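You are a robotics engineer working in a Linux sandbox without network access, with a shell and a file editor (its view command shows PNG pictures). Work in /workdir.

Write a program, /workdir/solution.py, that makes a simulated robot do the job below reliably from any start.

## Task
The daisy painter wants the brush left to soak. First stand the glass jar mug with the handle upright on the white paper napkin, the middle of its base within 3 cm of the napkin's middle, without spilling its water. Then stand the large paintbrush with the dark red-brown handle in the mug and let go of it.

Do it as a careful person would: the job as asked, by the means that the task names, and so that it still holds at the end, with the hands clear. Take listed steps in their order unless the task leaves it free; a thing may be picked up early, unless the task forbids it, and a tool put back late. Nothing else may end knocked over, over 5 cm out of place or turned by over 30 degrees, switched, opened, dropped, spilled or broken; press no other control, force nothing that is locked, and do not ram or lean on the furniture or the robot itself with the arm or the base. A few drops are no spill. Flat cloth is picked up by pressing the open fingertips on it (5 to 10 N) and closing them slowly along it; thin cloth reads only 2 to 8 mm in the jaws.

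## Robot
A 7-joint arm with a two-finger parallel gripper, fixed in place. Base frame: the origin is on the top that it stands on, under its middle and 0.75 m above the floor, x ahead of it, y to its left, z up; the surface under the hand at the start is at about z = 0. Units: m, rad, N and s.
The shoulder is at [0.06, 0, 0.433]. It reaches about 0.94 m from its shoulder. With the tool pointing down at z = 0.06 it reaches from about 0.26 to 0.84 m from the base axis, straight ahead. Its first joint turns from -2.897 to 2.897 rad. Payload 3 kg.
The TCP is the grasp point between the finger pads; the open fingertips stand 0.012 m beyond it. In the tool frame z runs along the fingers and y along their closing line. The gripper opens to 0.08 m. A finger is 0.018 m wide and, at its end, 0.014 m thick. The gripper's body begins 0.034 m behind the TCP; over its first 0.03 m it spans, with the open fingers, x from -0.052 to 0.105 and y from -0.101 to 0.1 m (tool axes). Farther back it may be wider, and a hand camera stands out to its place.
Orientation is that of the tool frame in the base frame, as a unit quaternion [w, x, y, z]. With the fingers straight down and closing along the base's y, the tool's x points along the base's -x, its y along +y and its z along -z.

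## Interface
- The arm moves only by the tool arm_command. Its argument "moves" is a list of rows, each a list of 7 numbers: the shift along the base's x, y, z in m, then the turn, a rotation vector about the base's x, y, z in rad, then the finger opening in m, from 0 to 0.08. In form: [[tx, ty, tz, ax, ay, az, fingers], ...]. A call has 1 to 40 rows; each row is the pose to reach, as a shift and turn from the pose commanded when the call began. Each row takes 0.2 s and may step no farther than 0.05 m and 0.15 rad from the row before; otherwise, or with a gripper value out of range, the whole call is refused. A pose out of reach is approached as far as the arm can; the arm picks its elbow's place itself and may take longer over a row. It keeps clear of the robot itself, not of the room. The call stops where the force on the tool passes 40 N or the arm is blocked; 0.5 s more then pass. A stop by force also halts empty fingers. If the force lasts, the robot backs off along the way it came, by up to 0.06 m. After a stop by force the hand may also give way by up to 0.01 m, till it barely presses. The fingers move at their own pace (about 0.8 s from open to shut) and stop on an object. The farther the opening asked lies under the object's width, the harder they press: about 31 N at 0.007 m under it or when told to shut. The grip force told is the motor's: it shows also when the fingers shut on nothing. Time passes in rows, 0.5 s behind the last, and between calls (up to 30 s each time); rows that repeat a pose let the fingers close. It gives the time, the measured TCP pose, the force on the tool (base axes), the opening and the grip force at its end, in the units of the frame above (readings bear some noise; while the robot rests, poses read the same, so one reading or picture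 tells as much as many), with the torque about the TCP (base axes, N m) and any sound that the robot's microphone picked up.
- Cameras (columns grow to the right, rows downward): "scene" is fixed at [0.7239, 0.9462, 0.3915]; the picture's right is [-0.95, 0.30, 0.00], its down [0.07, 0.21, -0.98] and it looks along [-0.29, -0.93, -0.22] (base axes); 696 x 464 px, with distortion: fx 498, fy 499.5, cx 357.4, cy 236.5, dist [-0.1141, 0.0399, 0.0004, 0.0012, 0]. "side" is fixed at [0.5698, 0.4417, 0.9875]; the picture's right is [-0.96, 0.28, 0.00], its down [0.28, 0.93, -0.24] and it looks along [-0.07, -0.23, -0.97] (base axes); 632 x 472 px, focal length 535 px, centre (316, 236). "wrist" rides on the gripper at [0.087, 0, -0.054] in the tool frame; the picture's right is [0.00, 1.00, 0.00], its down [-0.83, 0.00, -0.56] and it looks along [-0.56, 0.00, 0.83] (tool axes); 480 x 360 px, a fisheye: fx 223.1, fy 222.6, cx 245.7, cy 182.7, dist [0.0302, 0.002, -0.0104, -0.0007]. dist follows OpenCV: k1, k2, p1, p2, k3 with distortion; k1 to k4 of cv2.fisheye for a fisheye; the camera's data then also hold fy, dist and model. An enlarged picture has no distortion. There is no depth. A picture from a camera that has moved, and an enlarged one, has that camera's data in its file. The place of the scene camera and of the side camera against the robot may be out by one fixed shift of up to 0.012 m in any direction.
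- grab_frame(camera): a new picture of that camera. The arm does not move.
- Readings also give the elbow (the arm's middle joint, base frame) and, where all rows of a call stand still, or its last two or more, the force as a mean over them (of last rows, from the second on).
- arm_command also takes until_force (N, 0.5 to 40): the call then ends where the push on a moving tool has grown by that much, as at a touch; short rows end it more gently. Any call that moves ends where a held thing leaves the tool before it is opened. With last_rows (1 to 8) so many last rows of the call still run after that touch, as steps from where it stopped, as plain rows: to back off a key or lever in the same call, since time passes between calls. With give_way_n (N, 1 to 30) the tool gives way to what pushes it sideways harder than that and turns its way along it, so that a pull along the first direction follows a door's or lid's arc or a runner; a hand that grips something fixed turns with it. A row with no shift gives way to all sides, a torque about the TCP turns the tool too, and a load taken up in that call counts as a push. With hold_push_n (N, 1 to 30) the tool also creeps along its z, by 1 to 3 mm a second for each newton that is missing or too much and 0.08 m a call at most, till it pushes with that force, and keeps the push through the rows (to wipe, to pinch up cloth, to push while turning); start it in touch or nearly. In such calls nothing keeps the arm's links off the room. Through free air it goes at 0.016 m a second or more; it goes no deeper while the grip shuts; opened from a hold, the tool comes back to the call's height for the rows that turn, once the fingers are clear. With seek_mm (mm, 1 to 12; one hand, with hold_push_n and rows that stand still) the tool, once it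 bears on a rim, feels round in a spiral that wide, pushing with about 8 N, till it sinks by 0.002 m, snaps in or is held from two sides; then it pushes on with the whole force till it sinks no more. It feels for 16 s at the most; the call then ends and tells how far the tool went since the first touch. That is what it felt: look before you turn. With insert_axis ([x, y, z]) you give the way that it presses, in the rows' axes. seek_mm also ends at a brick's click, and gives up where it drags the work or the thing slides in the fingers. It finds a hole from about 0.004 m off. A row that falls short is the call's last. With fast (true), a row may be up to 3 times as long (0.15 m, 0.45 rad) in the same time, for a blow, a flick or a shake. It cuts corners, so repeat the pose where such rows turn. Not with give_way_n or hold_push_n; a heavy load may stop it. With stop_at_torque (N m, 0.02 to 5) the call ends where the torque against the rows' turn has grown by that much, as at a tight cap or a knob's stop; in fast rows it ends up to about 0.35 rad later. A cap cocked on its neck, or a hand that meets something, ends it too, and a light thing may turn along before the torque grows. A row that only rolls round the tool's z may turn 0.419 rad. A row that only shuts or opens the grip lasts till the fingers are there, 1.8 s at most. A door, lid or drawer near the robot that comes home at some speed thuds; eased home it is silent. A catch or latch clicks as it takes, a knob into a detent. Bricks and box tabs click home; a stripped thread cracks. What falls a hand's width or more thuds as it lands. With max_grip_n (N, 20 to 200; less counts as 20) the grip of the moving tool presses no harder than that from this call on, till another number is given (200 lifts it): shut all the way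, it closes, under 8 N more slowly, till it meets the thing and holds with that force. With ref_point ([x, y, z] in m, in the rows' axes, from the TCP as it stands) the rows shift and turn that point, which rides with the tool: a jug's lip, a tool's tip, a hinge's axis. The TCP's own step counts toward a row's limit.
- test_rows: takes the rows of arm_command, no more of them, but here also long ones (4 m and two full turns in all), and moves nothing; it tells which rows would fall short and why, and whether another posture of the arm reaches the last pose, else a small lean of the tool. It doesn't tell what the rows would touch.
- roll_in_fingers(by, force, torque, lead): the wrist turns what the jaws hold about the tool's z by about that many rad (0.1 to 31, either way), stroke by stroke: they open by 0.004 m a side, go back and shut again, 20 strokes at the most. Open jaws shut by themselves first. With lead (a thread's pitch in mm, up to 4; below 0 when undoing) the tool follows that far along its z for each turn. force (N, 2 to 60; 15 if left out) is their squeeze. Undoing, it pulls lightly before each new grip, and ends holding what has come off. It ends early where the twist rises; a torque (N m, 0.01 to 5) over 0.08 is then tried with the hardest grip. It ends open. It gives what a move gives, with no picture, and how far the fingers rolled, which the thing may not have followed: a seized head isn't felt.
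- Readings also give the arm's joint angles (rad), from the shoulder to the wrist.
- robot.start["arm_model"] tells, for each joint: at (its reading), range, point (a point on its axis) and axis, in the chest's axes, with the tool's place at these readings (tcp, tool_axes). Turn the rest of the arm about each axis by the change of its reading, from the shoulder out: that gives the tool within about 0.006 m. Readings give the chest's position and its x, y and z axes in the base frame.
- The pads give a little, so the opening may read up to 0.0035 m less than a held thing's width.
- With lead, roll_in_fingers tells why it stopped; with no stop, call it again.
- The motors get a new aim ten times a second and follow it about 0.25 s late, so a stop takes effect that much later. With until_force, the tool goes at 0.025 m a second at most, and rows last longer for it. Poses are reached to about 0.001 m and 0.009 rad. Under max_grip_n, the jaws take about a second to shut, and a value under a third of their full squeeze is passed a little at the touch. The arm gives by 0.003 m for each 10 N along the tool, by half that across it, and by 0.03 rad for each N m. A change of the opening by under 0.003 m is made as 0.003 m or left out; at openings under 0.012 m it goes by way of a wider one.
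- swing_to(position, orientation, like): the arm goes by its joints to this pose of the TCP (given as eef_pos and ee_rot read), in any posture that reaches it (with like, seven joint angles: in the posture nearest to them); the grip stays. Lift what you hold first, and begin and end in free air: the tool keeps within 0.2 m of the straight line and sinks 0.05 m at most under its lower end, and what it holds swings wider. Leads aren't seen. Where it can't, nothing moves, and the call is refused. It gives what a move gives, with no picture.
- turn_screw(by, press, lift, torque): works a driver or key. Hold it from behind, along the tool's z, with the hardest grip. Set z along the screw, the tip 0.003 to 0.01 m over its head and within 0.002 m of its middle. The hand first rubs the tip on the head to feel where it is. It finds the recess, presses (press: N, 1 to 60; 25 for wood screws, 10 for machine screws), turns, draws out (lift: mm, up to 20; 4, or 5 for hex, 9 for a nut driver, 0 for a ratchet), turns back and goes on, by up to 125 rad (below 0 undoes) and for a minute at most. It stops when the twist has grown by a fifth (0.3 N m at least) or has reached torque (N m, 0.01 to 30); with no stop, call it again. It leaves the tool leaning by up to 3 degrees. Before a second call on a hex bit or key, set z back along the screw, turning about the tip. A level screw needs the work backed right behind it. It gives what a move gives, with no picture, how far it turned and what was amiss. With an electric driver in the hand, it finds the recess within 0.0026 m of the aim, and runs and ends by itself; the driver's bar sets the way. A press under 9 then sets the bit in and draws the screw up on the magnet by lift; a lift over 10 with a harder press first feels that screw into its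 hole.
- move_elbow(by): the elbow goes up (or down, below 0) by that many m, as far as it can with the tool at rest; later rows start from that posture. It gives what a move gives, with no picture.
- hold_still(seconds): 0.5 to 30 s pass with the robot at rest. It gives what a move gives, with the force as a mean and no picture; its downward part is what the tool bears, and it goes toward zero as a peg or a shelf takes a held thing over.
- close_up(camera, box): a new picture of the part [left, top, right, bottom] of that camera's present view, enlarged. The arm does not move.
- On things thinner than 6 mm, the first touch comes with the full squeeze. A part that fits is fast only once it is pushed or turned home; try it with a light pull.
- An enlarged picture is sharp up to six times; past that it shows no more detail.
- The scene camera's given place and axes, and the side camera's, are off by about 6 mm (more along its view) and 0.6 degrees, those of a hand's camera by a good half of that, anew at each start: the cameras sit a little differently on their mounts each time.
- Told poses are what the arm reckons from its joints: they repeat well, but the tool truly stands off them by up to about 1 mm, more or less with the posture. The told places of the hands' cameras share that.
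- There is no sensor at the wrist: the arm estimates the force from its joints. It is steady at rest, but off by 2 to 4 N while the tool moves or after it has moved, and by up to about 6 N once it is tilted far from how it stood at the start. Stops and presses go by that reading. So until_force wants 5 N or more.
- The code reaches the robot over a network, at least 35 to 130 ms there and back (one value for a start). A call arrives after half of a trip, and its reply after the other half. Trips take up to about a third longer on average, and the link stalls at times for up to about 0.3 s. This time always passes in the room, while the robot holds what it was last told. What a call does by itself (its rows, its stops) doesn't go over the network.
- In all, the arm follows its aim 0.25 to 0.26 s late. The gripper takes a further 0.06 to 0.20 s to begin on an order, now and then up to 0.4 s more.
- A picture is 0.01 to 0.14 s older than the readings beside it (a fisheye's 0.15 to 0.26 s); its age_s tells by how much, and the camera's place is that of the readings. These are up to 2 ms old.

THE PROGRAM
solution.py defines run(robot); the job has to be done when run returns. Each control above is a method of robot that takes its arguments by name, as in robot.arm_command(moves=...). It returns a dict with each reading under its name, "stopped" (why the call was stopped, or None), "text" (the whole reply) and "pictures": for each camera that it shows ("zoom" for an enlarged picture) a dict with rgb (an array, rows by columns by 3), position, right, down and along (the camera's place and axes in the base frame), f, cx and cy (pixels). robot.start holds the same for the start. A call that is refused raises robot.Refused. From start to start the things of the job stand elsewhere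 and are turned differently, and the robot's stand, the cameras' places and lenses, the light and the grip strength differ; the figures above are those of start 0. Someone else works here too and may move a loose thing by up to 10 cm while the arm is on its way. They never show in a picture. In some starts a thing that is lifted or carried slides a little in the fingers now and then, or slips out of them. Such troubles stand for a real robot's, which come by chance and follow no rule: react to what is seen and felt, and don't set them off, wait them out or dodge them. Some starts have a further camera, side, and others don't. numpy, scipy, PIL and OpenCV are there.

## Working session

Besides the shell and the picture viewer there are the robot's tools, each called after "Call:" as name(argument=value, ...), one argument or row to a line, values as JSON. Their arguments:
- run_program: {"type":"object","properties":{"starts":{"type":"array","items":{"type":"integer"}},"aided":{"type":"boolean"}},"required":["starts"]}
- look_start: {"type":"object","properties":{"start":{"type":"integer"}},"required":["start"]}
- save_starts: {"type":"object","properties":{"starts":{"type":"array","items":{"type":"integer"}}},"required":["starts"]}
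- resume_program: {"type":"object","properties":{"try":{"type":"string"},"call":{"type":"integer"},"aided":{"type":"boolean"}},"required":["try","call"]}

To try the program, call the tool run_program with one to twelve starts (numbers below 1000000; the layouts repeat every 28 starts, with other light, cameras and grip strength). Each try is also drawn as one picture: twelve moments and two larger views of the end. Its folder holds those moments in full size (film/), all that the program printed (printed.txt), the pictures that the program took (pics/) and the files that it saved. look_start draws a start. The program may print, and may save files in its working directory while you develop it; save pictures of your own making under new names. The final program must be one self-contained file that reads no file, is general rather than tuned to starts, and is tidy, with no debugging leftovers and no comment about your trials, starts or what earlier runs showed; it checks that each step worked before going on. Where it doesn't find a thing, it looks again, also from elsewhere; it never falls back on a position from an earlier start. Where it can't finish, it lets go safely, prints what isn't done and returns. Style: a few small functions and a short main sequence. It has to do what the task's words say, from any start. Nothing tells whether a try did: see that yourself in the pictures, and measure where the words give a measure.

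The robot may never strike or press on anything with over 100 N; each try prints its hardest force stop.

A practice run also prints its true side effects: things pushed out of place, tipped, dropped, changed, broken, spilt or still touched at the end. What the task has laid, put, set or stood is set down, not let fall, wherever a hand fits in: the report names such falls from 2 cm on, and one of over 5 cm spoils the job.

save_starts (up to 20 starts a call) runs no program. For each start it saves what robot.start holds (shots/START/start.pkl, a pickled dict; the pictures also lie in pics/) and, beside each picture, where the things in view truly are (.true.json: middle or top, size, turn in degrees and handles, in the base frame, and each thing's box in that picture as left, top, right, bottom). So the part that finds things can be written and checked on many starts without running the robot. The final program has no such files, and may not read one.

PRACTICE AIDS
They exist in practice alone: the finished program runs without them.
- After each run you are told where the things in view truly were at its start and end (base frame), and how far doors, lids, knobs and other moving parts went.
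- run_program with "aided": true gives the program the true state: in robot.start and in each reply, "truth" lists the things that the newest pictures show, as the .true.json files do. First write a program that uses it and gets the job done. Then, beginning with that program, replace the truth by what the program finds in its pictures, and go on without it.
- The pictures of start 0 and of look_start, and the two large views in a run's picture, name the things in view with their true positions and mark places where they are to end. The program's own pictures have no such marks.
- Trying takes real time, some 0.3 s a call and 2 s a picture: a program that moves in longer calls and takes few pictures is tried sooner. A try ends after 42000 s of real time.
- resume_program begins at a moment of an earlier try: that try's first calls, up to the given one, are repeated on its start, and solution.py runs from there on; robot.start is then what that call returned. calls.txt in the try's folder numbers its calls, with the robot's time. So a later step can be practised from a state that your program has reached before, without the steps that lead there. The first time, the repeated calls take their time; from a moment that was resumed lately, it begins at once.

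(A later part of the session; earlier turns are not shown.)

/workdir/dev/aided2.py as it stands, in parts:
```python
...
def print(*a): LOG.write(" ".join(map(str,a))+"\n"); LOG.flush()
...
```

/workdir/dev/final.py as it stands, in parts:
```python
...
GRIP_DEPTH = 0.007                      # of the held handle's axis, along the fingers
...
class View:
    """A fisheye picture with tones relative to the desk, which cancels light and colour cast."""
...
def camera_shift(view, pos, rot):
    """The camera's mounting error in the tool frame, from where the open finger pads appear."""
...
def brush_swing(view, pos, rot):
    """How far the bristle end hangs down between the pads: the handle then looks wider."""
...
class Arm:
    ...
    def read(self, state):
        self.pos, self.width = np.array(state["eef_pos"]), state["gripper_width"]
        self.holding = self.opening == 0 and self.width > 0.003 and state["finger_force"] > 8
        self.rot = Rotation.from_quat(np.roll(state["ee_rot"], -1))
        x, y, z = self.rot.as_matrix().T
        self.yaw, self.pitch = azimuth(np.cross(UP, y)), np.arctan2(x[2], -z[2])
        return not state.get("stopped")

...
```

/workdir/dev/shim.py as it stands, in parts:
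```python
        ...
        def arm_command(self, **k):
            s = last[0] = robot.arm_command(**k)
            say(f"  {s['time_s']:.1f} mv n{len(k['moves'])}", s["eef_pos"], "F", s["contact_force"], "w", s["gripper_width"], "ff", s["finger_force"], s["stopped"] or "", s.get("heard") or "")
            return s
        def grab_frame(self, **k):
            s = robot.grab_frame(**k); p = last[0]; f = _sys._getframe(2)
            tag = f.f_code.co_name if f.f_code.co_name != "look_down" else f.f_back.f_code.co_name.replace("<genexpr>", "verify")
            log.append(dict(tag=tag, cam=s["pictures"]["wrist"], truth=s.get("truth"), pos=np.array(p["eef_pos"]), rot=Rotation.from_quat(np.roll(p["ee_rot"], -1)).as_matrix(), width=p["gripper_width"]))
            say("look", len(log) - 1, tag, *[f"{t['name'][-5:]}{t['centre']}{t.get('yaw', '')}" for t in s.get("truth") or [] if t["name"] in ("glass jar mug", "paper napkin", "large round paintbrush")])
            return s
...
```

View /workdir/runs/023_start96/film.png

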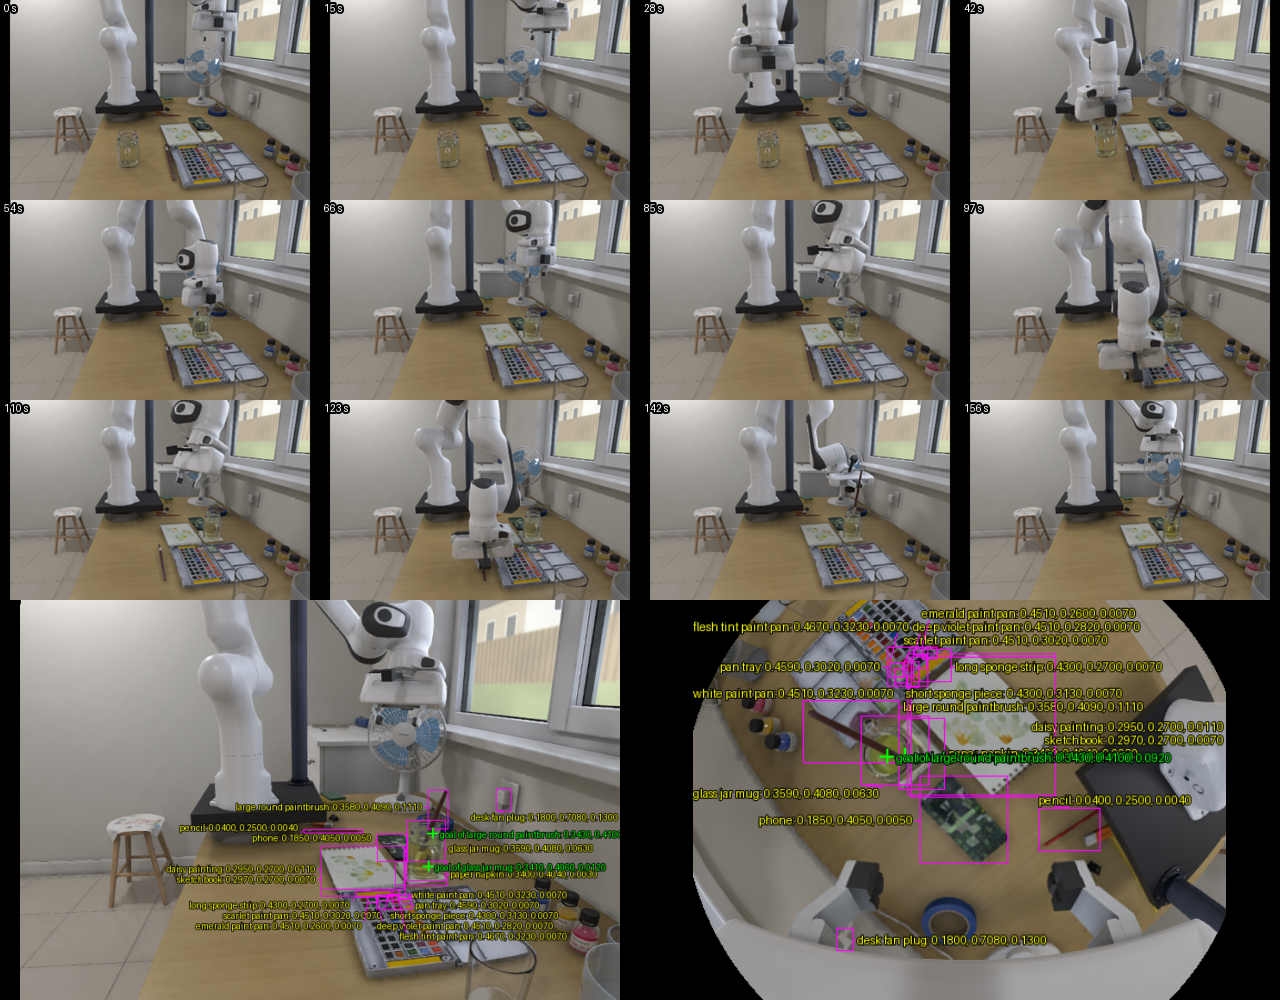

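View /workdir/runs/023_start97/film.png

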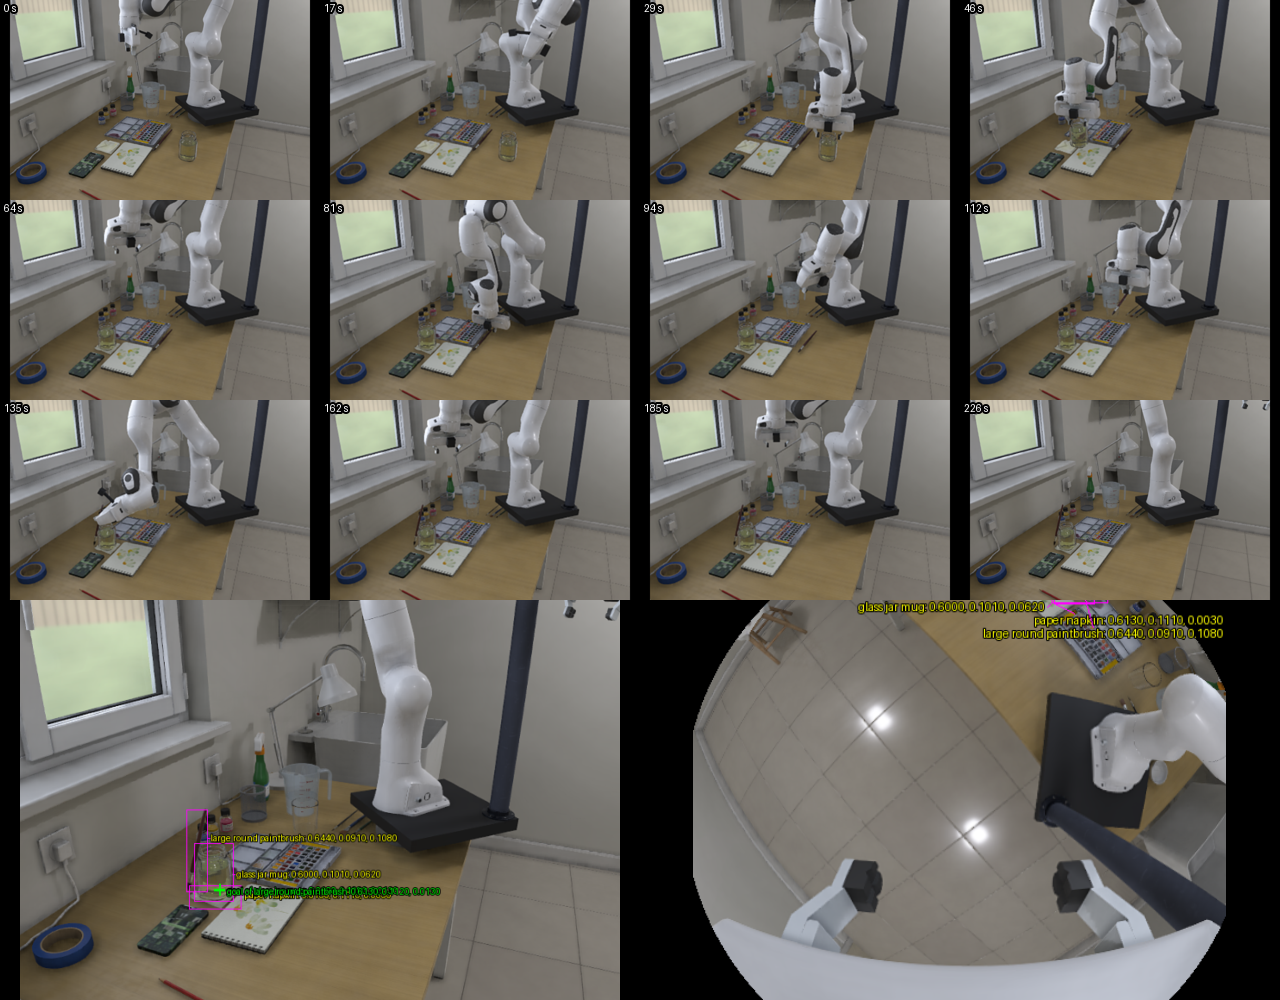

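```bash
cd /workdir && ls runs/023_start97/pics | grep wrist.png | tr '\n' ' '; python3 - <<'EOF'
import cv2,glob,numpy as np
a=sorted(glob.glob('runs/023_start96/pics/*wrist.png')); b=sorted(glob.glob('runs/023_start97/pics/*wrist.png'))
sel=[a[6],a[7],a[8]]+b[20:26]
ims=[cv2.putText(cv2.imread(f),f[9:],(5,15),0,0.5,(0,255,255),1) for f in sel]
cv2.imwrite('dev/m.png',np.vstack([np.hstack(ims[i:i+3]) for i in range(0,9,3)]))
EOF
cat > dev/probe.py <<'EOF'

def run(robot):
    s = robot.start; print(s["text"][:900])
    for _ in range(2):
        s = robot.arm_command(moves=[[0, 0, 0, 0, 0, 0, 0.0]] * 2); print(s["text"][:900])
EOF
cat dev/final.py dev/probe.py > solution.py
```

```text
000_wrist.png 004_wrist.png 007_wrist.png 011_wrist.png 015_wrist.png 019_wrist.png 023_wrist.png 024_wrist.png 026_wrist.png 029_wrist.png 031_wrist.png 034_wrist.png 036_wrist.png 037_wrist.png 040_wrist.png 050_wrist.png 054_wrist.png 058_wrist.png 063_wrist.png 076_wrist.png 081_wrist.png 093_wrist.png 094_wrist.png 096_wrist.png 107_wrist.png 110_wrist.png 113_wrist.png 115_wrist.png 119_wrist.png 121_wrist.png 124_wrist.png 126_wrist.png 129_wrist.png 131_wrist.png 133_wrist.png 136_wrist.png 139_wrist.png 141_wrist.png 144_wrist.png 146_wrist.png 149_wrist.png 151_wrist.png 
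```

View /workdir/dev/m.png

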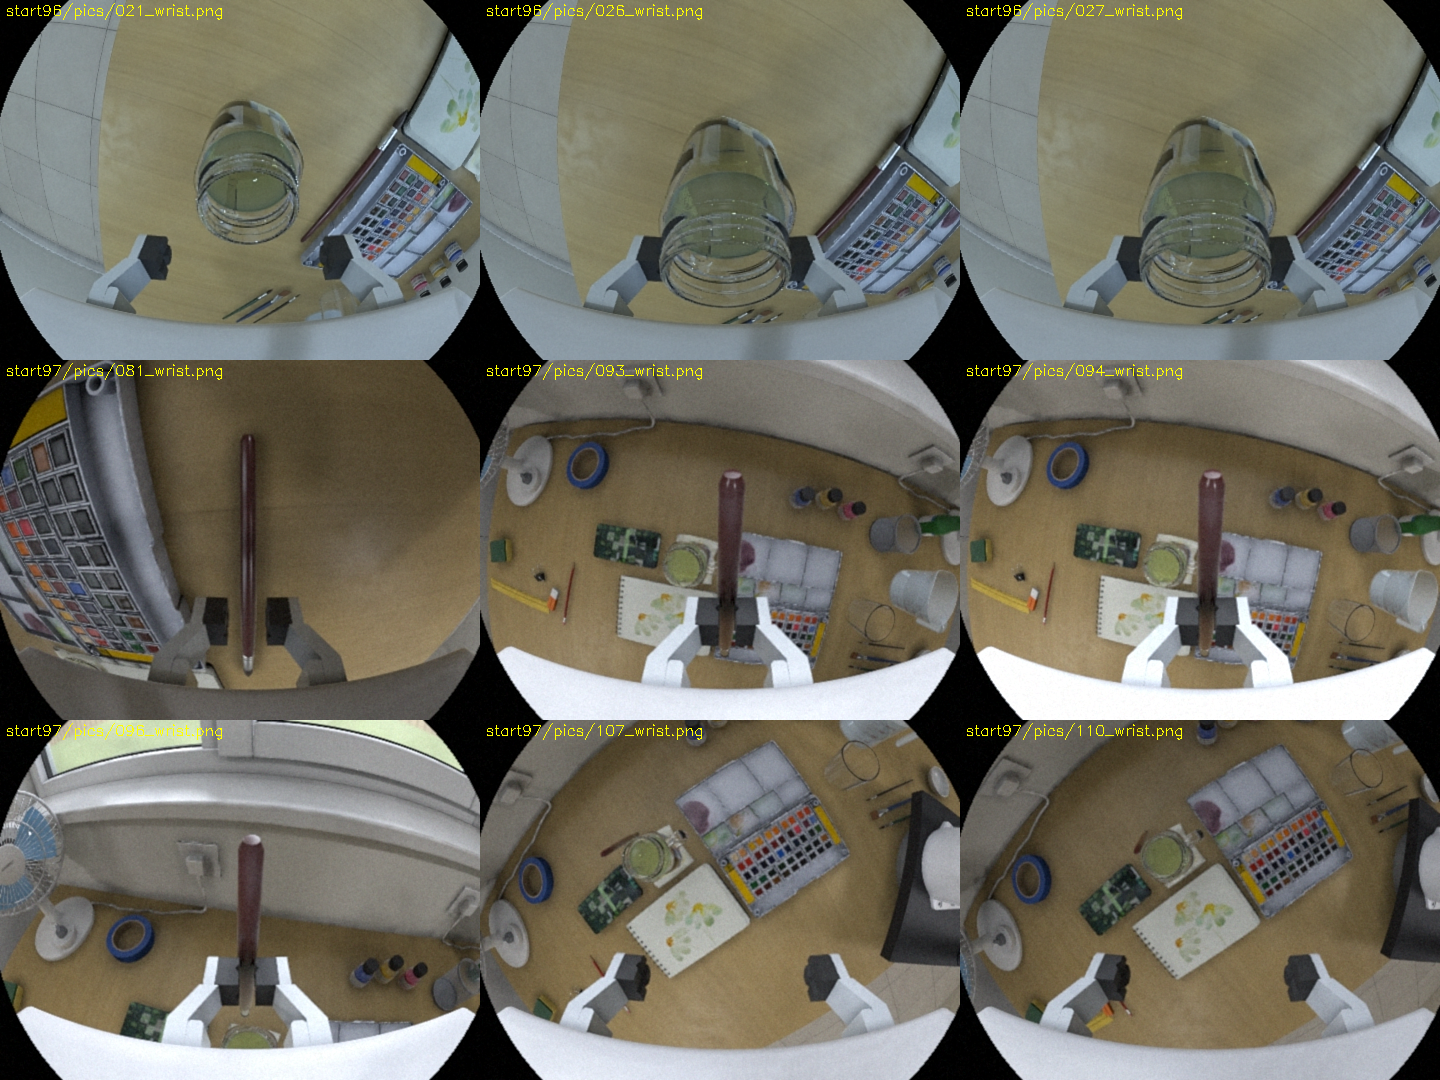

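Call:
resume_program(
  try="023_start96",
  call=18,
)

```text
start 96: the program ran to its end; ended at 37 s after 2 calls; force stops 1, the hardest at 135 N; side effects: rinse jar is still touched; picture: runs/024_start96/film.png
truly, at the start (base frame, m): glass jar mug middle [0.509, 0.043, 0.059], turned 0.0 degrees; paper napkin middle [0.337, 0.405, 0.003], its own corners [[0.295, 0.357, 0.0], [0.296, 0.357, 0.001], [0.3, 0.36, 0.015], [0.295, 0.365, 0.012]], 24% lying open; large round paintbrush middle [0.496, 0.186, 0.005], turned 178.0 degrees; window handle middle [0.244, 0.749, 0.677], turned to 0.0 degrees (shut 0.0, open 90.0); desk fan plug middle [0.18, 0.708, 0.13], turned 0.0 degrees; phone middle [0.185, 0.405, 0.005], turned 2.0 degrees
truly, at the end (base frame, m): glass jar mug middle [0.514, 0.044, 0.059], turned -2.0 degrees; paper napkin middle [0.337, 0.405, 0.003], its own corners [[0.295, 0.357, 0.0], [0.296, 0.357, 0.001], [0.3, 0.36, 0.015], [0.295, 0.365, 0.012]], 24% lying open; large round paintbrush middle [0.496, 0.186, 0.005], turned 178.0 degrees; raw sienna paint pan middle [0.492, 0.244, 0.007], turned 89.0 degrees; raw umber paint pan middle [0.515, 0.244, 0.007], turned 90.0 degrees; burnt sienna paint pan middle [0.472, 0.244, 0.007], turned 89.0 degrees; burnt umber paint pan middle [0.535, 0.244, 0.007], turned 91.0 degrees; red ochre paint pan middle [0.451, 0.244, 0.007], turned 90.0 degrees; sepia paint pan middle [0.555, 0.244, 0.007], turned 91.0 degrees; pan tray middle [0.472, 0.252, 0.007], turned 90.0 degrees; pan tray middle [0.535, 0.252, 0.007], turned 90.0 degrees; deep green paint pan middle [0.492, 0.26, 0.007], turned 90.0 degrees; warm black paint pan middle [0.578, 0.244, 0.007],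 turned 91.0 degrees; sap green paint pan middle [0.515, 0.26, 0.007], turned 90.0 degrees; viridian paint pan middle [0.472, 0.26, 0.007], turned 90.0 degrees; pine green paint pan middle [0.535, 0.26, 0.007], turned 89.0 degrees
truly, parts that move: window handle turns from 0 (shut) to 90 (open) degrees: 0 at the start, 0 to 0 on the way, 0 at the end; desk fan vanes turns from 0 (shut) to 180 (open) degrees: 0 at the start, 0 to 0 on the way, 0 at the end
time_s: 34.4
eef_pos: [0.4945, 0.0424, 0.1102]
ee_rot: [0.0, -0.198, 0.98, 0.0]
contact_force: [1.7, 0.0, 3.5]
wrist_torque: [0.06, 0.27, -0.01]
gripper_width: 0.0801
finger_force: 0.0
joint angles: [0.459, 0.464, -0.248, 2.52, 0.579, 0.202, -0.733]
elbow: [0.26, 0.0758, 0.6799]
joints allow a turn about the tool's z of: [3.316, -4.189]
chest position: [-0.0, -0.0, 0.4331]
chest axes: [[1.0, 0.0, 0.0], [0.0, 1.0, 0.0], [0.0, 0.0, 1.0]]
time_s: 35.5
eef_pos: [0.4952, 0.0446, 0.1116]
ee_rot: [-0.002, -0.199, 0.98, 0.003]
contact_force: [0.6, 2.8, 3.8]
mean force: [-2.24, 1.01, 20.29]
wrist_torque: [0.22, 0.25, -0.06]
gripper_width: 0.0616
finger_force: 36.6
joint angles: [0.463, 0.461, -0.251, 2.515, 0.576, 0.215, -0.728]
elbow: [0.2589, 0.0759, 0.6798]
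joints allow a turn about the tool's z of: [3.316, -4.189]
chest position: [-0.0, -0.0, 0.4331]
chest axes: [[1.0, 0.0, 0.0], [0.0, 1.0, 0.0], [0.0, 0.0, 1.0]]
stops so far: 1, the hardest at 135 N
stopped in row 1: the force on the tool passed its limit at 135 N (the readings are from after the stop); the commanded pose is now the measured one
time_s: 37.2
eef_pos: [0.4942, 0.0435, 0.1108]
ee_rot: [0.001, -0.198, 0.98, 0.0]
contact_force: [0.3, 1.2, 3.8]
mean force: [0.28, 1.72, 3.47]
wrist_torque: [-0.02, 0.06, 0.0]
gripper_width: 0.0616
finger_force: 36.0
joint angles: [0.457, 0.463, -0.244, 2.522, 0.581, 0.201, -0.733]
elbow: [0.26, 0.0759, 0.6799]
joints allow a turn about the tool's z of: [3.316, -4.189]
chest position: [-0.0, -0.0, 0.4331]
chest axes: [[1.0, 0.0, 0.0], [0.0, 1.0, 0.0], [0.0, 0.0, 1.0]]
stops so far: 1, the hardest at 135 N
```

```bash
cd /workdir && cat > dev/probe.py <<'EOF'

def run(robot):
    def say(tag, s): print(tag, s["time_s"], s["eef_pos"], "F", s["contact_force"], "mean", s.get("mean force"), "w", s["gripper_width"], "ff", s["finger_force"], (s["stopped"] or "")[:70])
    for w in (0.074, 0.070, 0.067, 0.064, 0.061, 0.058, 0.054, 0.0):
        say(w, robot.arm_command(moves=[[0, 0, 0, 0, 0, 0, w]] * 2))
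    for dz in (0.0, 0.0, -0.002, 0.004):
        robot.arm_command(moves=[[0, 0, 0, 0, 0, 0, 0.08]] * 2)
        robot.arm_command(moves=[[0, 0, dz, 0, 0, 0, 0.08]] * 2)
        say(f"fast dz{dz}", robot.arm_command(moves=[[0, 0, 0, 0, 0, 0, 0.0]] * 2))
EOF
cat dev/final.py dev/probe.py > solution.py
```

```text
(no output)
```

Call:
resume_program(
  try="023_start96",
  call=18,
)

```text
start 96: the program ran to its end; ended at 59 s after 20 calls; force stops 1, the hardest at 58 N; side effects: rinse jar is still touched; picture: runs/025_start96/film.png
truly, at the start (base frame, m): glass jar mug middle [0.509, 0.043, 0.059], turned 0.0 degrees; paper napkin middle [0.337, 0.405, 0.003], its own corners [[0.295, 0.357, 0.0], [0.296, 0.357, 0.001], [0.3, 0.36, 0.015], [0.295, 0.365, 0.012]], 24% lying open; large round paintbrush middle [0.496, 0.186, 0.005], turned 178.0 degrees; window handle middle [0.244, 0.749, 0.677], turned to 0.0 degrees (shut 0.0, open 90.0); desk fan plug middle [0.18, 0.708, 0.13], turned 0.0 degrees; phone middle [0.185, 0.405, 0.005], turned 2.0 degrees
truly, at the end (base frame, m): glass jar mug middle [0.509, 0.042, 0.059], turned 0.0 degrees; paper napkin middle [0.337, 0.405, 0.003], its own corners [[0.295, 0.357, 0.0], [0.296, 0.357, 0.001], [0.3, 0.36, 0.015], [0.295, 0.365, 0.012]], 24% lying open; large round paintbrush middle [0.496, 0.186, 0.005], turned 178.0 degrees; raw sienna paint pan middle [0.492, 0.244, 0.007], turned 89.0 degrees; raw umber paint pan middle [0.515, 0.244, 0.007], turned 90.0 degrees; burnt sienna paint pan middle [0.472, 0.244, 0.007], turned 89.0 degrees; burnt umber paint pan middle [0.535, 0.244, 0.007], turned 91.0 degrees; red ochre paint pan middle [0.451, 0.244, 0.007],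 turned 90.0 degrees; sepia paint pan middle [0.555, 0.244, 0.007], turned 91.0 degrees; pan tray middle [0.472, 0.252, 0.007], turned 90.0 degrees; pan tray middle [0.535, 0.252, 0.007], turned 90.0 degrees; deep green paint pan middle [0.492, 0.26, 0.007], turned 90.0 degrees; warm black paint pan middle [0.578, 0.244, 0.007], turned 91.0 degrees; sap green paint pan middle [0.515, 0.26, 0.007], turned 90.0 degrees; viridian paint pan middle [0.472, 0.26, 0.007], turned 90.0 degrees; pine green paint pan middle [0.535, 0.26, 0.007], turned 89.0 degrees
truly, parts that move: window handle turns from 0 (shut) to 90 (open) degrees: 0 at the start, 0 to 0 on the way, 0 at the end
0.074 35.7 [0.4945, 0.0424, 0.1102] F [1.7, 0.1, 3.6] mean [1.66, 0.14, 3.54] w 0.0739 ff 0.1 
0.07 36.7 [0.4945, 0.0424, 0.1102] F [1.7, 0.2, 3.6] mean [1.67, 0.12, 3.5] w 0.07 ff 0.1 
0.067 37.7 [0.4945, 0.0423, 0.1101] F [1.6, 0.1, 3.5] mean [1.68, 0.11, 3.5] w 0.0669 ff 0.0 
0.064 38.8 [0.4945, 0.0425, 0.1101] F [1.5, 0.9, 3.7] mean [1.5, 0.52, 3.56] w 0.0641 ff 0.6 
0.061 39.8 [0.4944, 0.0427, 0.1103] F [2.9, 0.5, 3.6] mean [1.47, 0.85, 3.79] w 0.0616 ff 18.2 
0.058 40.8 [0.4944, 0.0427, 0.1104] F [1.6, 0.0, 4.1] mean [1.73, 0.48, 3.93] w 0.0616 ff 18.3 
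0.054 42.1 [0.4945, 0.0427, 0.1104] F [2.3, -0.9, 3.7] mean [1.85, -0.42, 3.98] w 0.0616 ff 36.5 
0.0 43.1 [0.4945, 0.0426, 0.1104] F [1.9, -0.2, 2.5] mean [0.58, -1.65, 3.56] w 0.0616 ff 36.1 
fast dz0.0 47.7 [0.4942, 0.0428, 0.1105] F [0.6, 0.5, 3.3] mean [0.35, 0.72, 2.68] w 0.0616 ff 35.7 
fast dz0.0 51.1 [0.4938, 0.0428, 0.1107] F [-2.5, 1.2, 4.9] mean [-0.26, 0.2, 4.59] w 0.0616 ff 35.9 stopped in row 1: the force on the tool passed its limit at 58 N (the 
fast dz-0.002 55.1 [0.4941, 0.0425, 0.1096] F [-0.4, 1.0, 4.4] mean [-0.55, 1.21, 3.94] w 0.0622 ff 35.4 
fast dz0.004 59.2 [0.4942, 0.0426, 0.1129] F [-2.2, 1.4, 1.4] mean [-1.36, 1.41, 1.42] w 0.0616 ff 35.8
```

```bash
cd /workdir && cp dev/final.py solution.py && python3 - <<'EOF'
import re,glob
# state just before and after each closing on the mug, in all traced runs
for f in sorted(glob.glob('runs/01[2-8]_*/trace.txt')):
    prev=None
    for l in open(f):
        m=re.match(r'\s+([\d.]+) mv n(\d+) (\[.*?\]) F (\[.*?\]) w (\S+) ff (\S+)(.*)',l)
        if not m: continue
        cur=(float(m.group(1)),eval(m.group(3)),eval(m.group(4)),float(m.group(5)),float(m.group(6)),m.group(7).strip())
        if prev and prev[3]>0.075 and 0.05<cur[3]<0.07 and (abs(cur[2][2]-prev[2][2])>3 or cur[5] or abs(cur[1][2]-prev[1][2])>0.0007):
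            print(f.split('/')[1],prev[1][2],cur[1][2],prev[2],cur[2],cur[3],cur[4],cur[5][:60])
        prev=cur
EOF
```

```text
013_start16 0.1097 0.1102 [-4.0, 1.0, -1.2] [-5.4, -2.6, 0.0] 0.0605 30.9 stopped in row 2: the force on the tool passed its limit at 
013_start16 0.1101 0.1101 [-2.6, 1.6, -1.0] [-2.5, 0.1, 2.7] 0.0605 31.2 
013_start16 0.1098 0.1103 [-2.8, 2.0, -0.6] [-1.7, -2.2, 3.0] 0.0616 30.6 
013_start16 0.1102 0.1103 [-2.0, -0.1, -0.6] [-1.9, -0.5, -0.9] 0.061 31.4 stopped in row 1: the force on the tool passed its limit at 
013_start41 0.1103 0.1111 [-1.8, 1.5, 1.9] [-0.5, 0.7, 1.9] 0.0603 29.3 
013_start41 0.1083 0.1102 [-1.6, 0.5, 2.6] [-1.2, 0.8, 5.9] 0.0603 28.7 
013_start41 0.1096 0.1103 [-1.0, -1.2, -0.5] [-4.5, -1.3, 7.1] 0.0603 29.1 
013_start41 0.1095 0.1103 [-1.1, -0.6, 1.8] [-3.1, 0.3, 5.3] 0.0603 29.0 
013_start41 0.1102 0.1099 [-1.8, 0.5, 0.6] [-2.3, -0.9, 0.3] 0.0633 0.1 stopped in row 1: the force on the tool passed its limit at 
013_start41 0.1092 0.1104 [-1.0, -0.1, 0.2] [-1.0, 2.6, 2.5] 0.0603 29.4 
013_start41 0.1096 0.1104 [-1.2, 1.1, 1.2] [-2.2, 1.0, 3.7] 0.0603 28.8 
013_start64 0.1095 0.1105 [-0.6, -0.4, 0.7] [-1.6, -1.6, 4.2] 0.0608 36.8 
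013_start64 0.1112 0.1103 [-1.5, -0.3, 0.5] [-1.2, -0.1, 1.0] 0.0605 37.1 
014_start16 0.1135 0.1147 [-2.3, 0.4, -0.7] [-3.2, -2.0, 5.0] 0.0607 31.1 
014_start16 0.1138 0.1147 [-2.4, 0.0, -1.2] [-3.2, 0.5, -2.8] 0.0605 31.2 
014_start16 0.1142 0.1144 [-1.3, 0.0, -3.4] [-3.4, -0.9, 0.0] 0.0614 30.6 
014_start43 0.1103 0.1104 [1.7, -0.1, -1.3] [-1.5, 1.2, 4.1] 0.0615 29.6 
016_start51 0.1101 0.1138 [0.0, 0.6, -0.4] [-2.3, -0.8, 4.7] 0.0662 29.0 
016_start51 0.1195 0.1204 [-1.6, -0.2, -1.6] [-1.1, 0.4, -1.9] 0.0605 30.1 
016_start61 0.1111 0.1149 [0.8, 0.0, 3.2] [-0.4, 0.0, 9.9] 0.0671 20.7 
016_start61 0.1163 0.1192 [0.5, 1.1, -0.7] [-0.4, 0.7, 7.8] 0.0641 21.6 
```

```bash
cd /workdir && cat > dev/probe.py <<'EOF'

import pickle
def run(robot):
    s = robot.start; out = []
    arm = Arm.__new__(Arm); arm.robot, arm.opening = robot, 0.0; arm.read(s)
    g = robot.grab_frame(camera="wrist")
    b = [t for t in g["truth"] if "large round" in t["name"]][0]
    print({k: v for k, v in b.items()})
    c = arm.rot.inv().apply(np.array(b["centre"]) - arm.pos)
    print("pos", arm.pos, "pitch", arm.pitch, "w", arm.width, "centre in tool", c.round(4), "swing", np.arctan2(c[2] - GRIP_DEPTH, -c[0]))
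    pickle.dump(dict(cam=g["pictures"]["wrist"], pos=arm.pos, rot=arm.rot.as_matrix(), c=c), open("view.pkl", "wb"))
EOF
cat dev/final.py dev/probe.py > solution.py; cat runs/023_start97/pics/093_wrist.json | head -c 900
```

```text
{"position": [0.6066, 0.0312, 0.4522], "right": [-0.5623, -0.827, -0.0018], "down": [-0.827, 0.5623, -0.0004], "along": [0.0013, 0.0012, -1.0], "f": 223.1, "cx": 245.7, "cy": 182.7, "fy": 222.6, "dist": [0.0302, 0.002, -0.0104, -0.0007], "model": "fisheye", "age_s": 0.206}
```

Call:
resume_program(
  try="023_start97",
  call=75,
  aided=true,
)

```text
start 97: the program ran to its end; ended at 123 s after 1 calls; force stops 0; side effects: brush is still touched; picture: runs/026_start97/film.png
truly, at the start (base frame, m): glass jar mug middle [0.289, 0.313, 0.059], turned -135.0 degrees; paper napkin middle [0.613, 0.112, 0.003], its own corners [[0.61, 0.175, 0.0], [0.609, 0.175, 0.001], [0.609, 0.17, 0.015], [0.615, 0.17, 0.012]], 24% lying open; large round paintbrush middle [0.347, 0.155, 0.005], turned 43.0 degrees; lid middle [0.594, -0.141, 0.063], turned -150.0 degrees; gamboge paint pan middle [0.41, 0.025, 0.007], turned -135.0 degrees; deep yellow paint pan middle [0.422, 0.036, 0.007], turned -135.0 degrees; yellow orange paint pan middle [0.395, 0.01, 0.007], turned -135.0 degrees; mid yellow paint pan middle [0.437, 0.051, 0.007], turned -135.0 degrees; lid middle [0.561, -0.191, 0.063], turned -138.0 degrees; orange paint pan middle [0.384, -0.002, 0.007], turned -135.0 degrees; lemon yellow paint pan middle [0.448, 0.063, 0.007], turned -135.0 degrees; madder paint pan middle [0.396, 0.039, 0.007], turned -135.0 degrees; carmine paint pan middle [0.407, 0.051, 0.007], turned -135.0 degrees; maroon paint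 pan middle [0.381, 0.024, 0.007], turned -134.0 degrees; crimson paint pan middle [0.422, 0.066, 0.007], turned -135.0 degrees; paint box lid middle [0.478, -0.032, 0.002], turned to 180.0 degrees (shut 0.0, open 180.0)
truly, at the end (base frame, m): glass jar mug middle [0.6, 0.101, 0.062], turned -135.0 degrees; paper napkin middle [0.613, 0.111, 0.003], its own corners [[0.612, 0.174, 0.0], [0.613, 0.173, 0.001], [0.609, 0.17, 0.013], [0.615, 0.169, 0.013]], 24% lying open; large round paintbrush middle [0.64, 0.095, 0.257], turned -10.0 degrees; short sponge piece middle [0.483, 0.111, 0.007]; daisy painting middle [0.548, 0.237, 0.011], its own corners [[0.565, 0.362, 0.011], [0.425, 0.212, 0.011], [0.531, 0.112, 0.011], [0.672, 0.263, 0.011]], 100% lying open; white paint pan middle [0.475, 0.089, 0.007], turned -135.0 degrees; phone middle [0.721, 0.219, 0.005], turned -133.0 degrees; sketchbook middle [0.546, 0.235, 0.007], turned -133.0 degrees; flesh tint paint pan middle [0.463, 0.078, 0.007], turned -134.0 degrees; scarlet paint pan middle [0.461, 0.104, 0.007], turned -135.0 degrees; lid middle [0.594, -0.141, 0.063], turned -150.0 degrees; pan tray middle [0.455, 0.098, 0.007], turned -135.0 degrees; bright red paint pan middle [0.449, 0.092, 0.007], turned -135.0 degrees; long sponge strip middle [0.453, 0.141, 0.007]; deep violet paint pan middle [0.446, 0.118, 0.007], turned -134.0 degrees; lemon yellow paint pan middle [0.448, 0.063, 0.007], turned -135.0 degrees
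truly, parts that move: paint box lid turns from 0 (shut) to 180 (open) degrees: 180 at the start, 180 to 180 on the way, 180 at the end
{'name': 'large round paintbrush', 'centre': [0.64, 0.095, 0.257], 'size': [0.225, 0.011, 0.011], 'yaw': -10.0, 'tilt': 93, 'foot_top_z': [0.144, 0.369]}
pos [0.6256 0.1042 0.3053] pitch 1.3196525441951676 w 0.0071 centre in tool [-0.0425 -0.0003  0.0285] swing 0.4688278963961523
```

```bash
cd /workdir && cp dev/final.py solution.py
```

```text
(no output)
```

```bash
cd /workdir && cat > dev/held.py <<'EOF'
import sys,pickle,glob,cv2,numpy as np
sys.path.insert(0,'dev')
from final import *
from scipy.spatial.transform import Rotation as R
def samples(pattern):
    for f in sorted(glob.glob(f'runs/{pattern}/log.pkl')):
        L=pickle.load(open(f,'rb')); shifts=[]
        for i,r in enumerate(L):
            if 'width' not in r: continue
            rot=R.from_matrix(r['rot'])
            if r['width']>0.079 and len(shifts)<7: shifts.append(camera_shift(View(r['cam']),r['pos'],rot))
            if not 0.004<r['width']<0.012 or not shifts: continue
            v=View(r['cam']); v.position+=rot.apply(np.median(shifts,axis=0))
            b=[t for t in r['truth'] or [] if 'large round' in t['name']]
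            true=None
            if b:
                b=b[0]; c=rot.inv().apply(np.array(b['centre'])-r['pos'])
                x,y,z=r['rot'].T; pitch=np.arctan2(x[2],-z[2])
                slope=np.radians(b.get('tilt',0))
                s=slope-pitch; d=c[2]+c[0]*np.tan(s); a=0.11375+c[0]/np.cos(s)
                true=(s,d,a,c[2]+0.11375*np.sin(s))
            yield f.split('/')[1],i,r,v,rot,true
if __name__=='__main__':
    for n,i,r,v,rot,t in samples(sys.argv[1]):
        if len(sys.argv)>2 and r['tag']!=sys.argv[2]: continue
        print(n,i,r['tag'][:8],'w',r['width'],'meas %.2f'%brush_swing(v,r['pos'],rot),'' if t is None else 'swing %.2f depth %.4f along %.4f tipz %.3f'%t)
EOF
python3 dev/held.py '01[1-8]*' carry_brush; python3 dev/held.py '011*' | awk '!s[$1]++'
```

```text
012_start16 20 carry_br w 0.0083 meas -0.05 swing -0.01 depth 0.0073 along 0.0703 tipz 0.006
012_start41 13 carry_br w 0.0081 meas 0.22 swing 0.26 depth 0.0059 along 0.0700 tipz 0.046
012_start46 16 carry_br w 0.0081 meas -0.14 swing -0.09 depth 0.0088 along 0.0698 tipz -0.005
012_start48 13 carry_br w 0.0084 meas -0.14 swing -0.00 depth 0.0090 along 0.0700 tipz 0.008
012_start50 13 carry_br w 0.0083 meas -0.02 swing -0.00 depth 0.0071 along 0.0700 tipz 0.006
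012_start64 12 carry_br w 0.0079 meas 0.00 swing -0.01 depth 0.0076 along 0.0704 tipz 0.006
015_start45 38 carry_br w 0.0081 meas 0.05 swing -0.02 depth 0.0078 along 0.0706 tipz 0.005
015_start49 31 carry_br w 0.0082 meas -0.11 swing -0.01 depth 0.0075 along 0.0702 tipz 0.006
016_start51 25 carry_br w 0.0081 meas -0.12 swing -0.09 depth 0.0089 along 0.0697 tipz -0.005
016_start58 26 carry_br w 0.0084 meas -0.02 swing 1.16 depth -0.0922 along 0.0039 tipz 0.113
016_start61 27 carry_br w 0.0085 meas -0.09 swing -0.01 depth 0.0080 along 0.0701 tipz 0.007
017_start51 26 carry_br w 0.0084 meas -0.04 swing -0.01 depth 0.0069 along 0.0716 tipz 0.006
017_start58 27 carry_br w 0.008 meas -0.02 swing 0.04 depth 0.0076 along 0.0699 tipz 0.015
017_start61 29 carry_br w 0.0085 meas -0.06 swing 0.22 depth -0.0021 along 0.0684 tipz 0.033
018_start70 23 carry_br w 0.0083 meas -0.02 
018_start71 22 carry_br w 0.0083 meas 0.23 
018_start72 30 carry_br w 0.0083 meas -0.07 
018_start73 28 carry_br w 0.0081 meas 0.04 
018_start74 24 carry_br w 0.0083 meas -0.11 
018_start75 23 carry_br w 0.0079 meas -0.05 
018_start76 21 carry_br w 0.008 meas -0.09 
018_start77 20 carry_br w 0.0082 meas -0.05 
018_start78 19 carry_br w 0.0083 meas -0.05 
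018_start79 27 carry_br w 0.008 meas -0.11 
011_start15 14 grasp_br w 0.0086 meas -0.05 swing 0.02 depth 0.0065 along 0.0711 tipz 0.009
011_start16 24 grasp_br w 0.0083 meas -0.19 swing -0.07 depth 0.0073 along 0.0689 tipz -0.004
011_start17 14 grasp_br w 0.0083 meas -0.05 swing 0.02 depth 0.0066 along 0.0708 tipz 0.009
011_start36 14 grasp_br w 0.0081 meas -0.09 swing 0.01 depth 0.0067 along 0.0695 tipz 0.009
```

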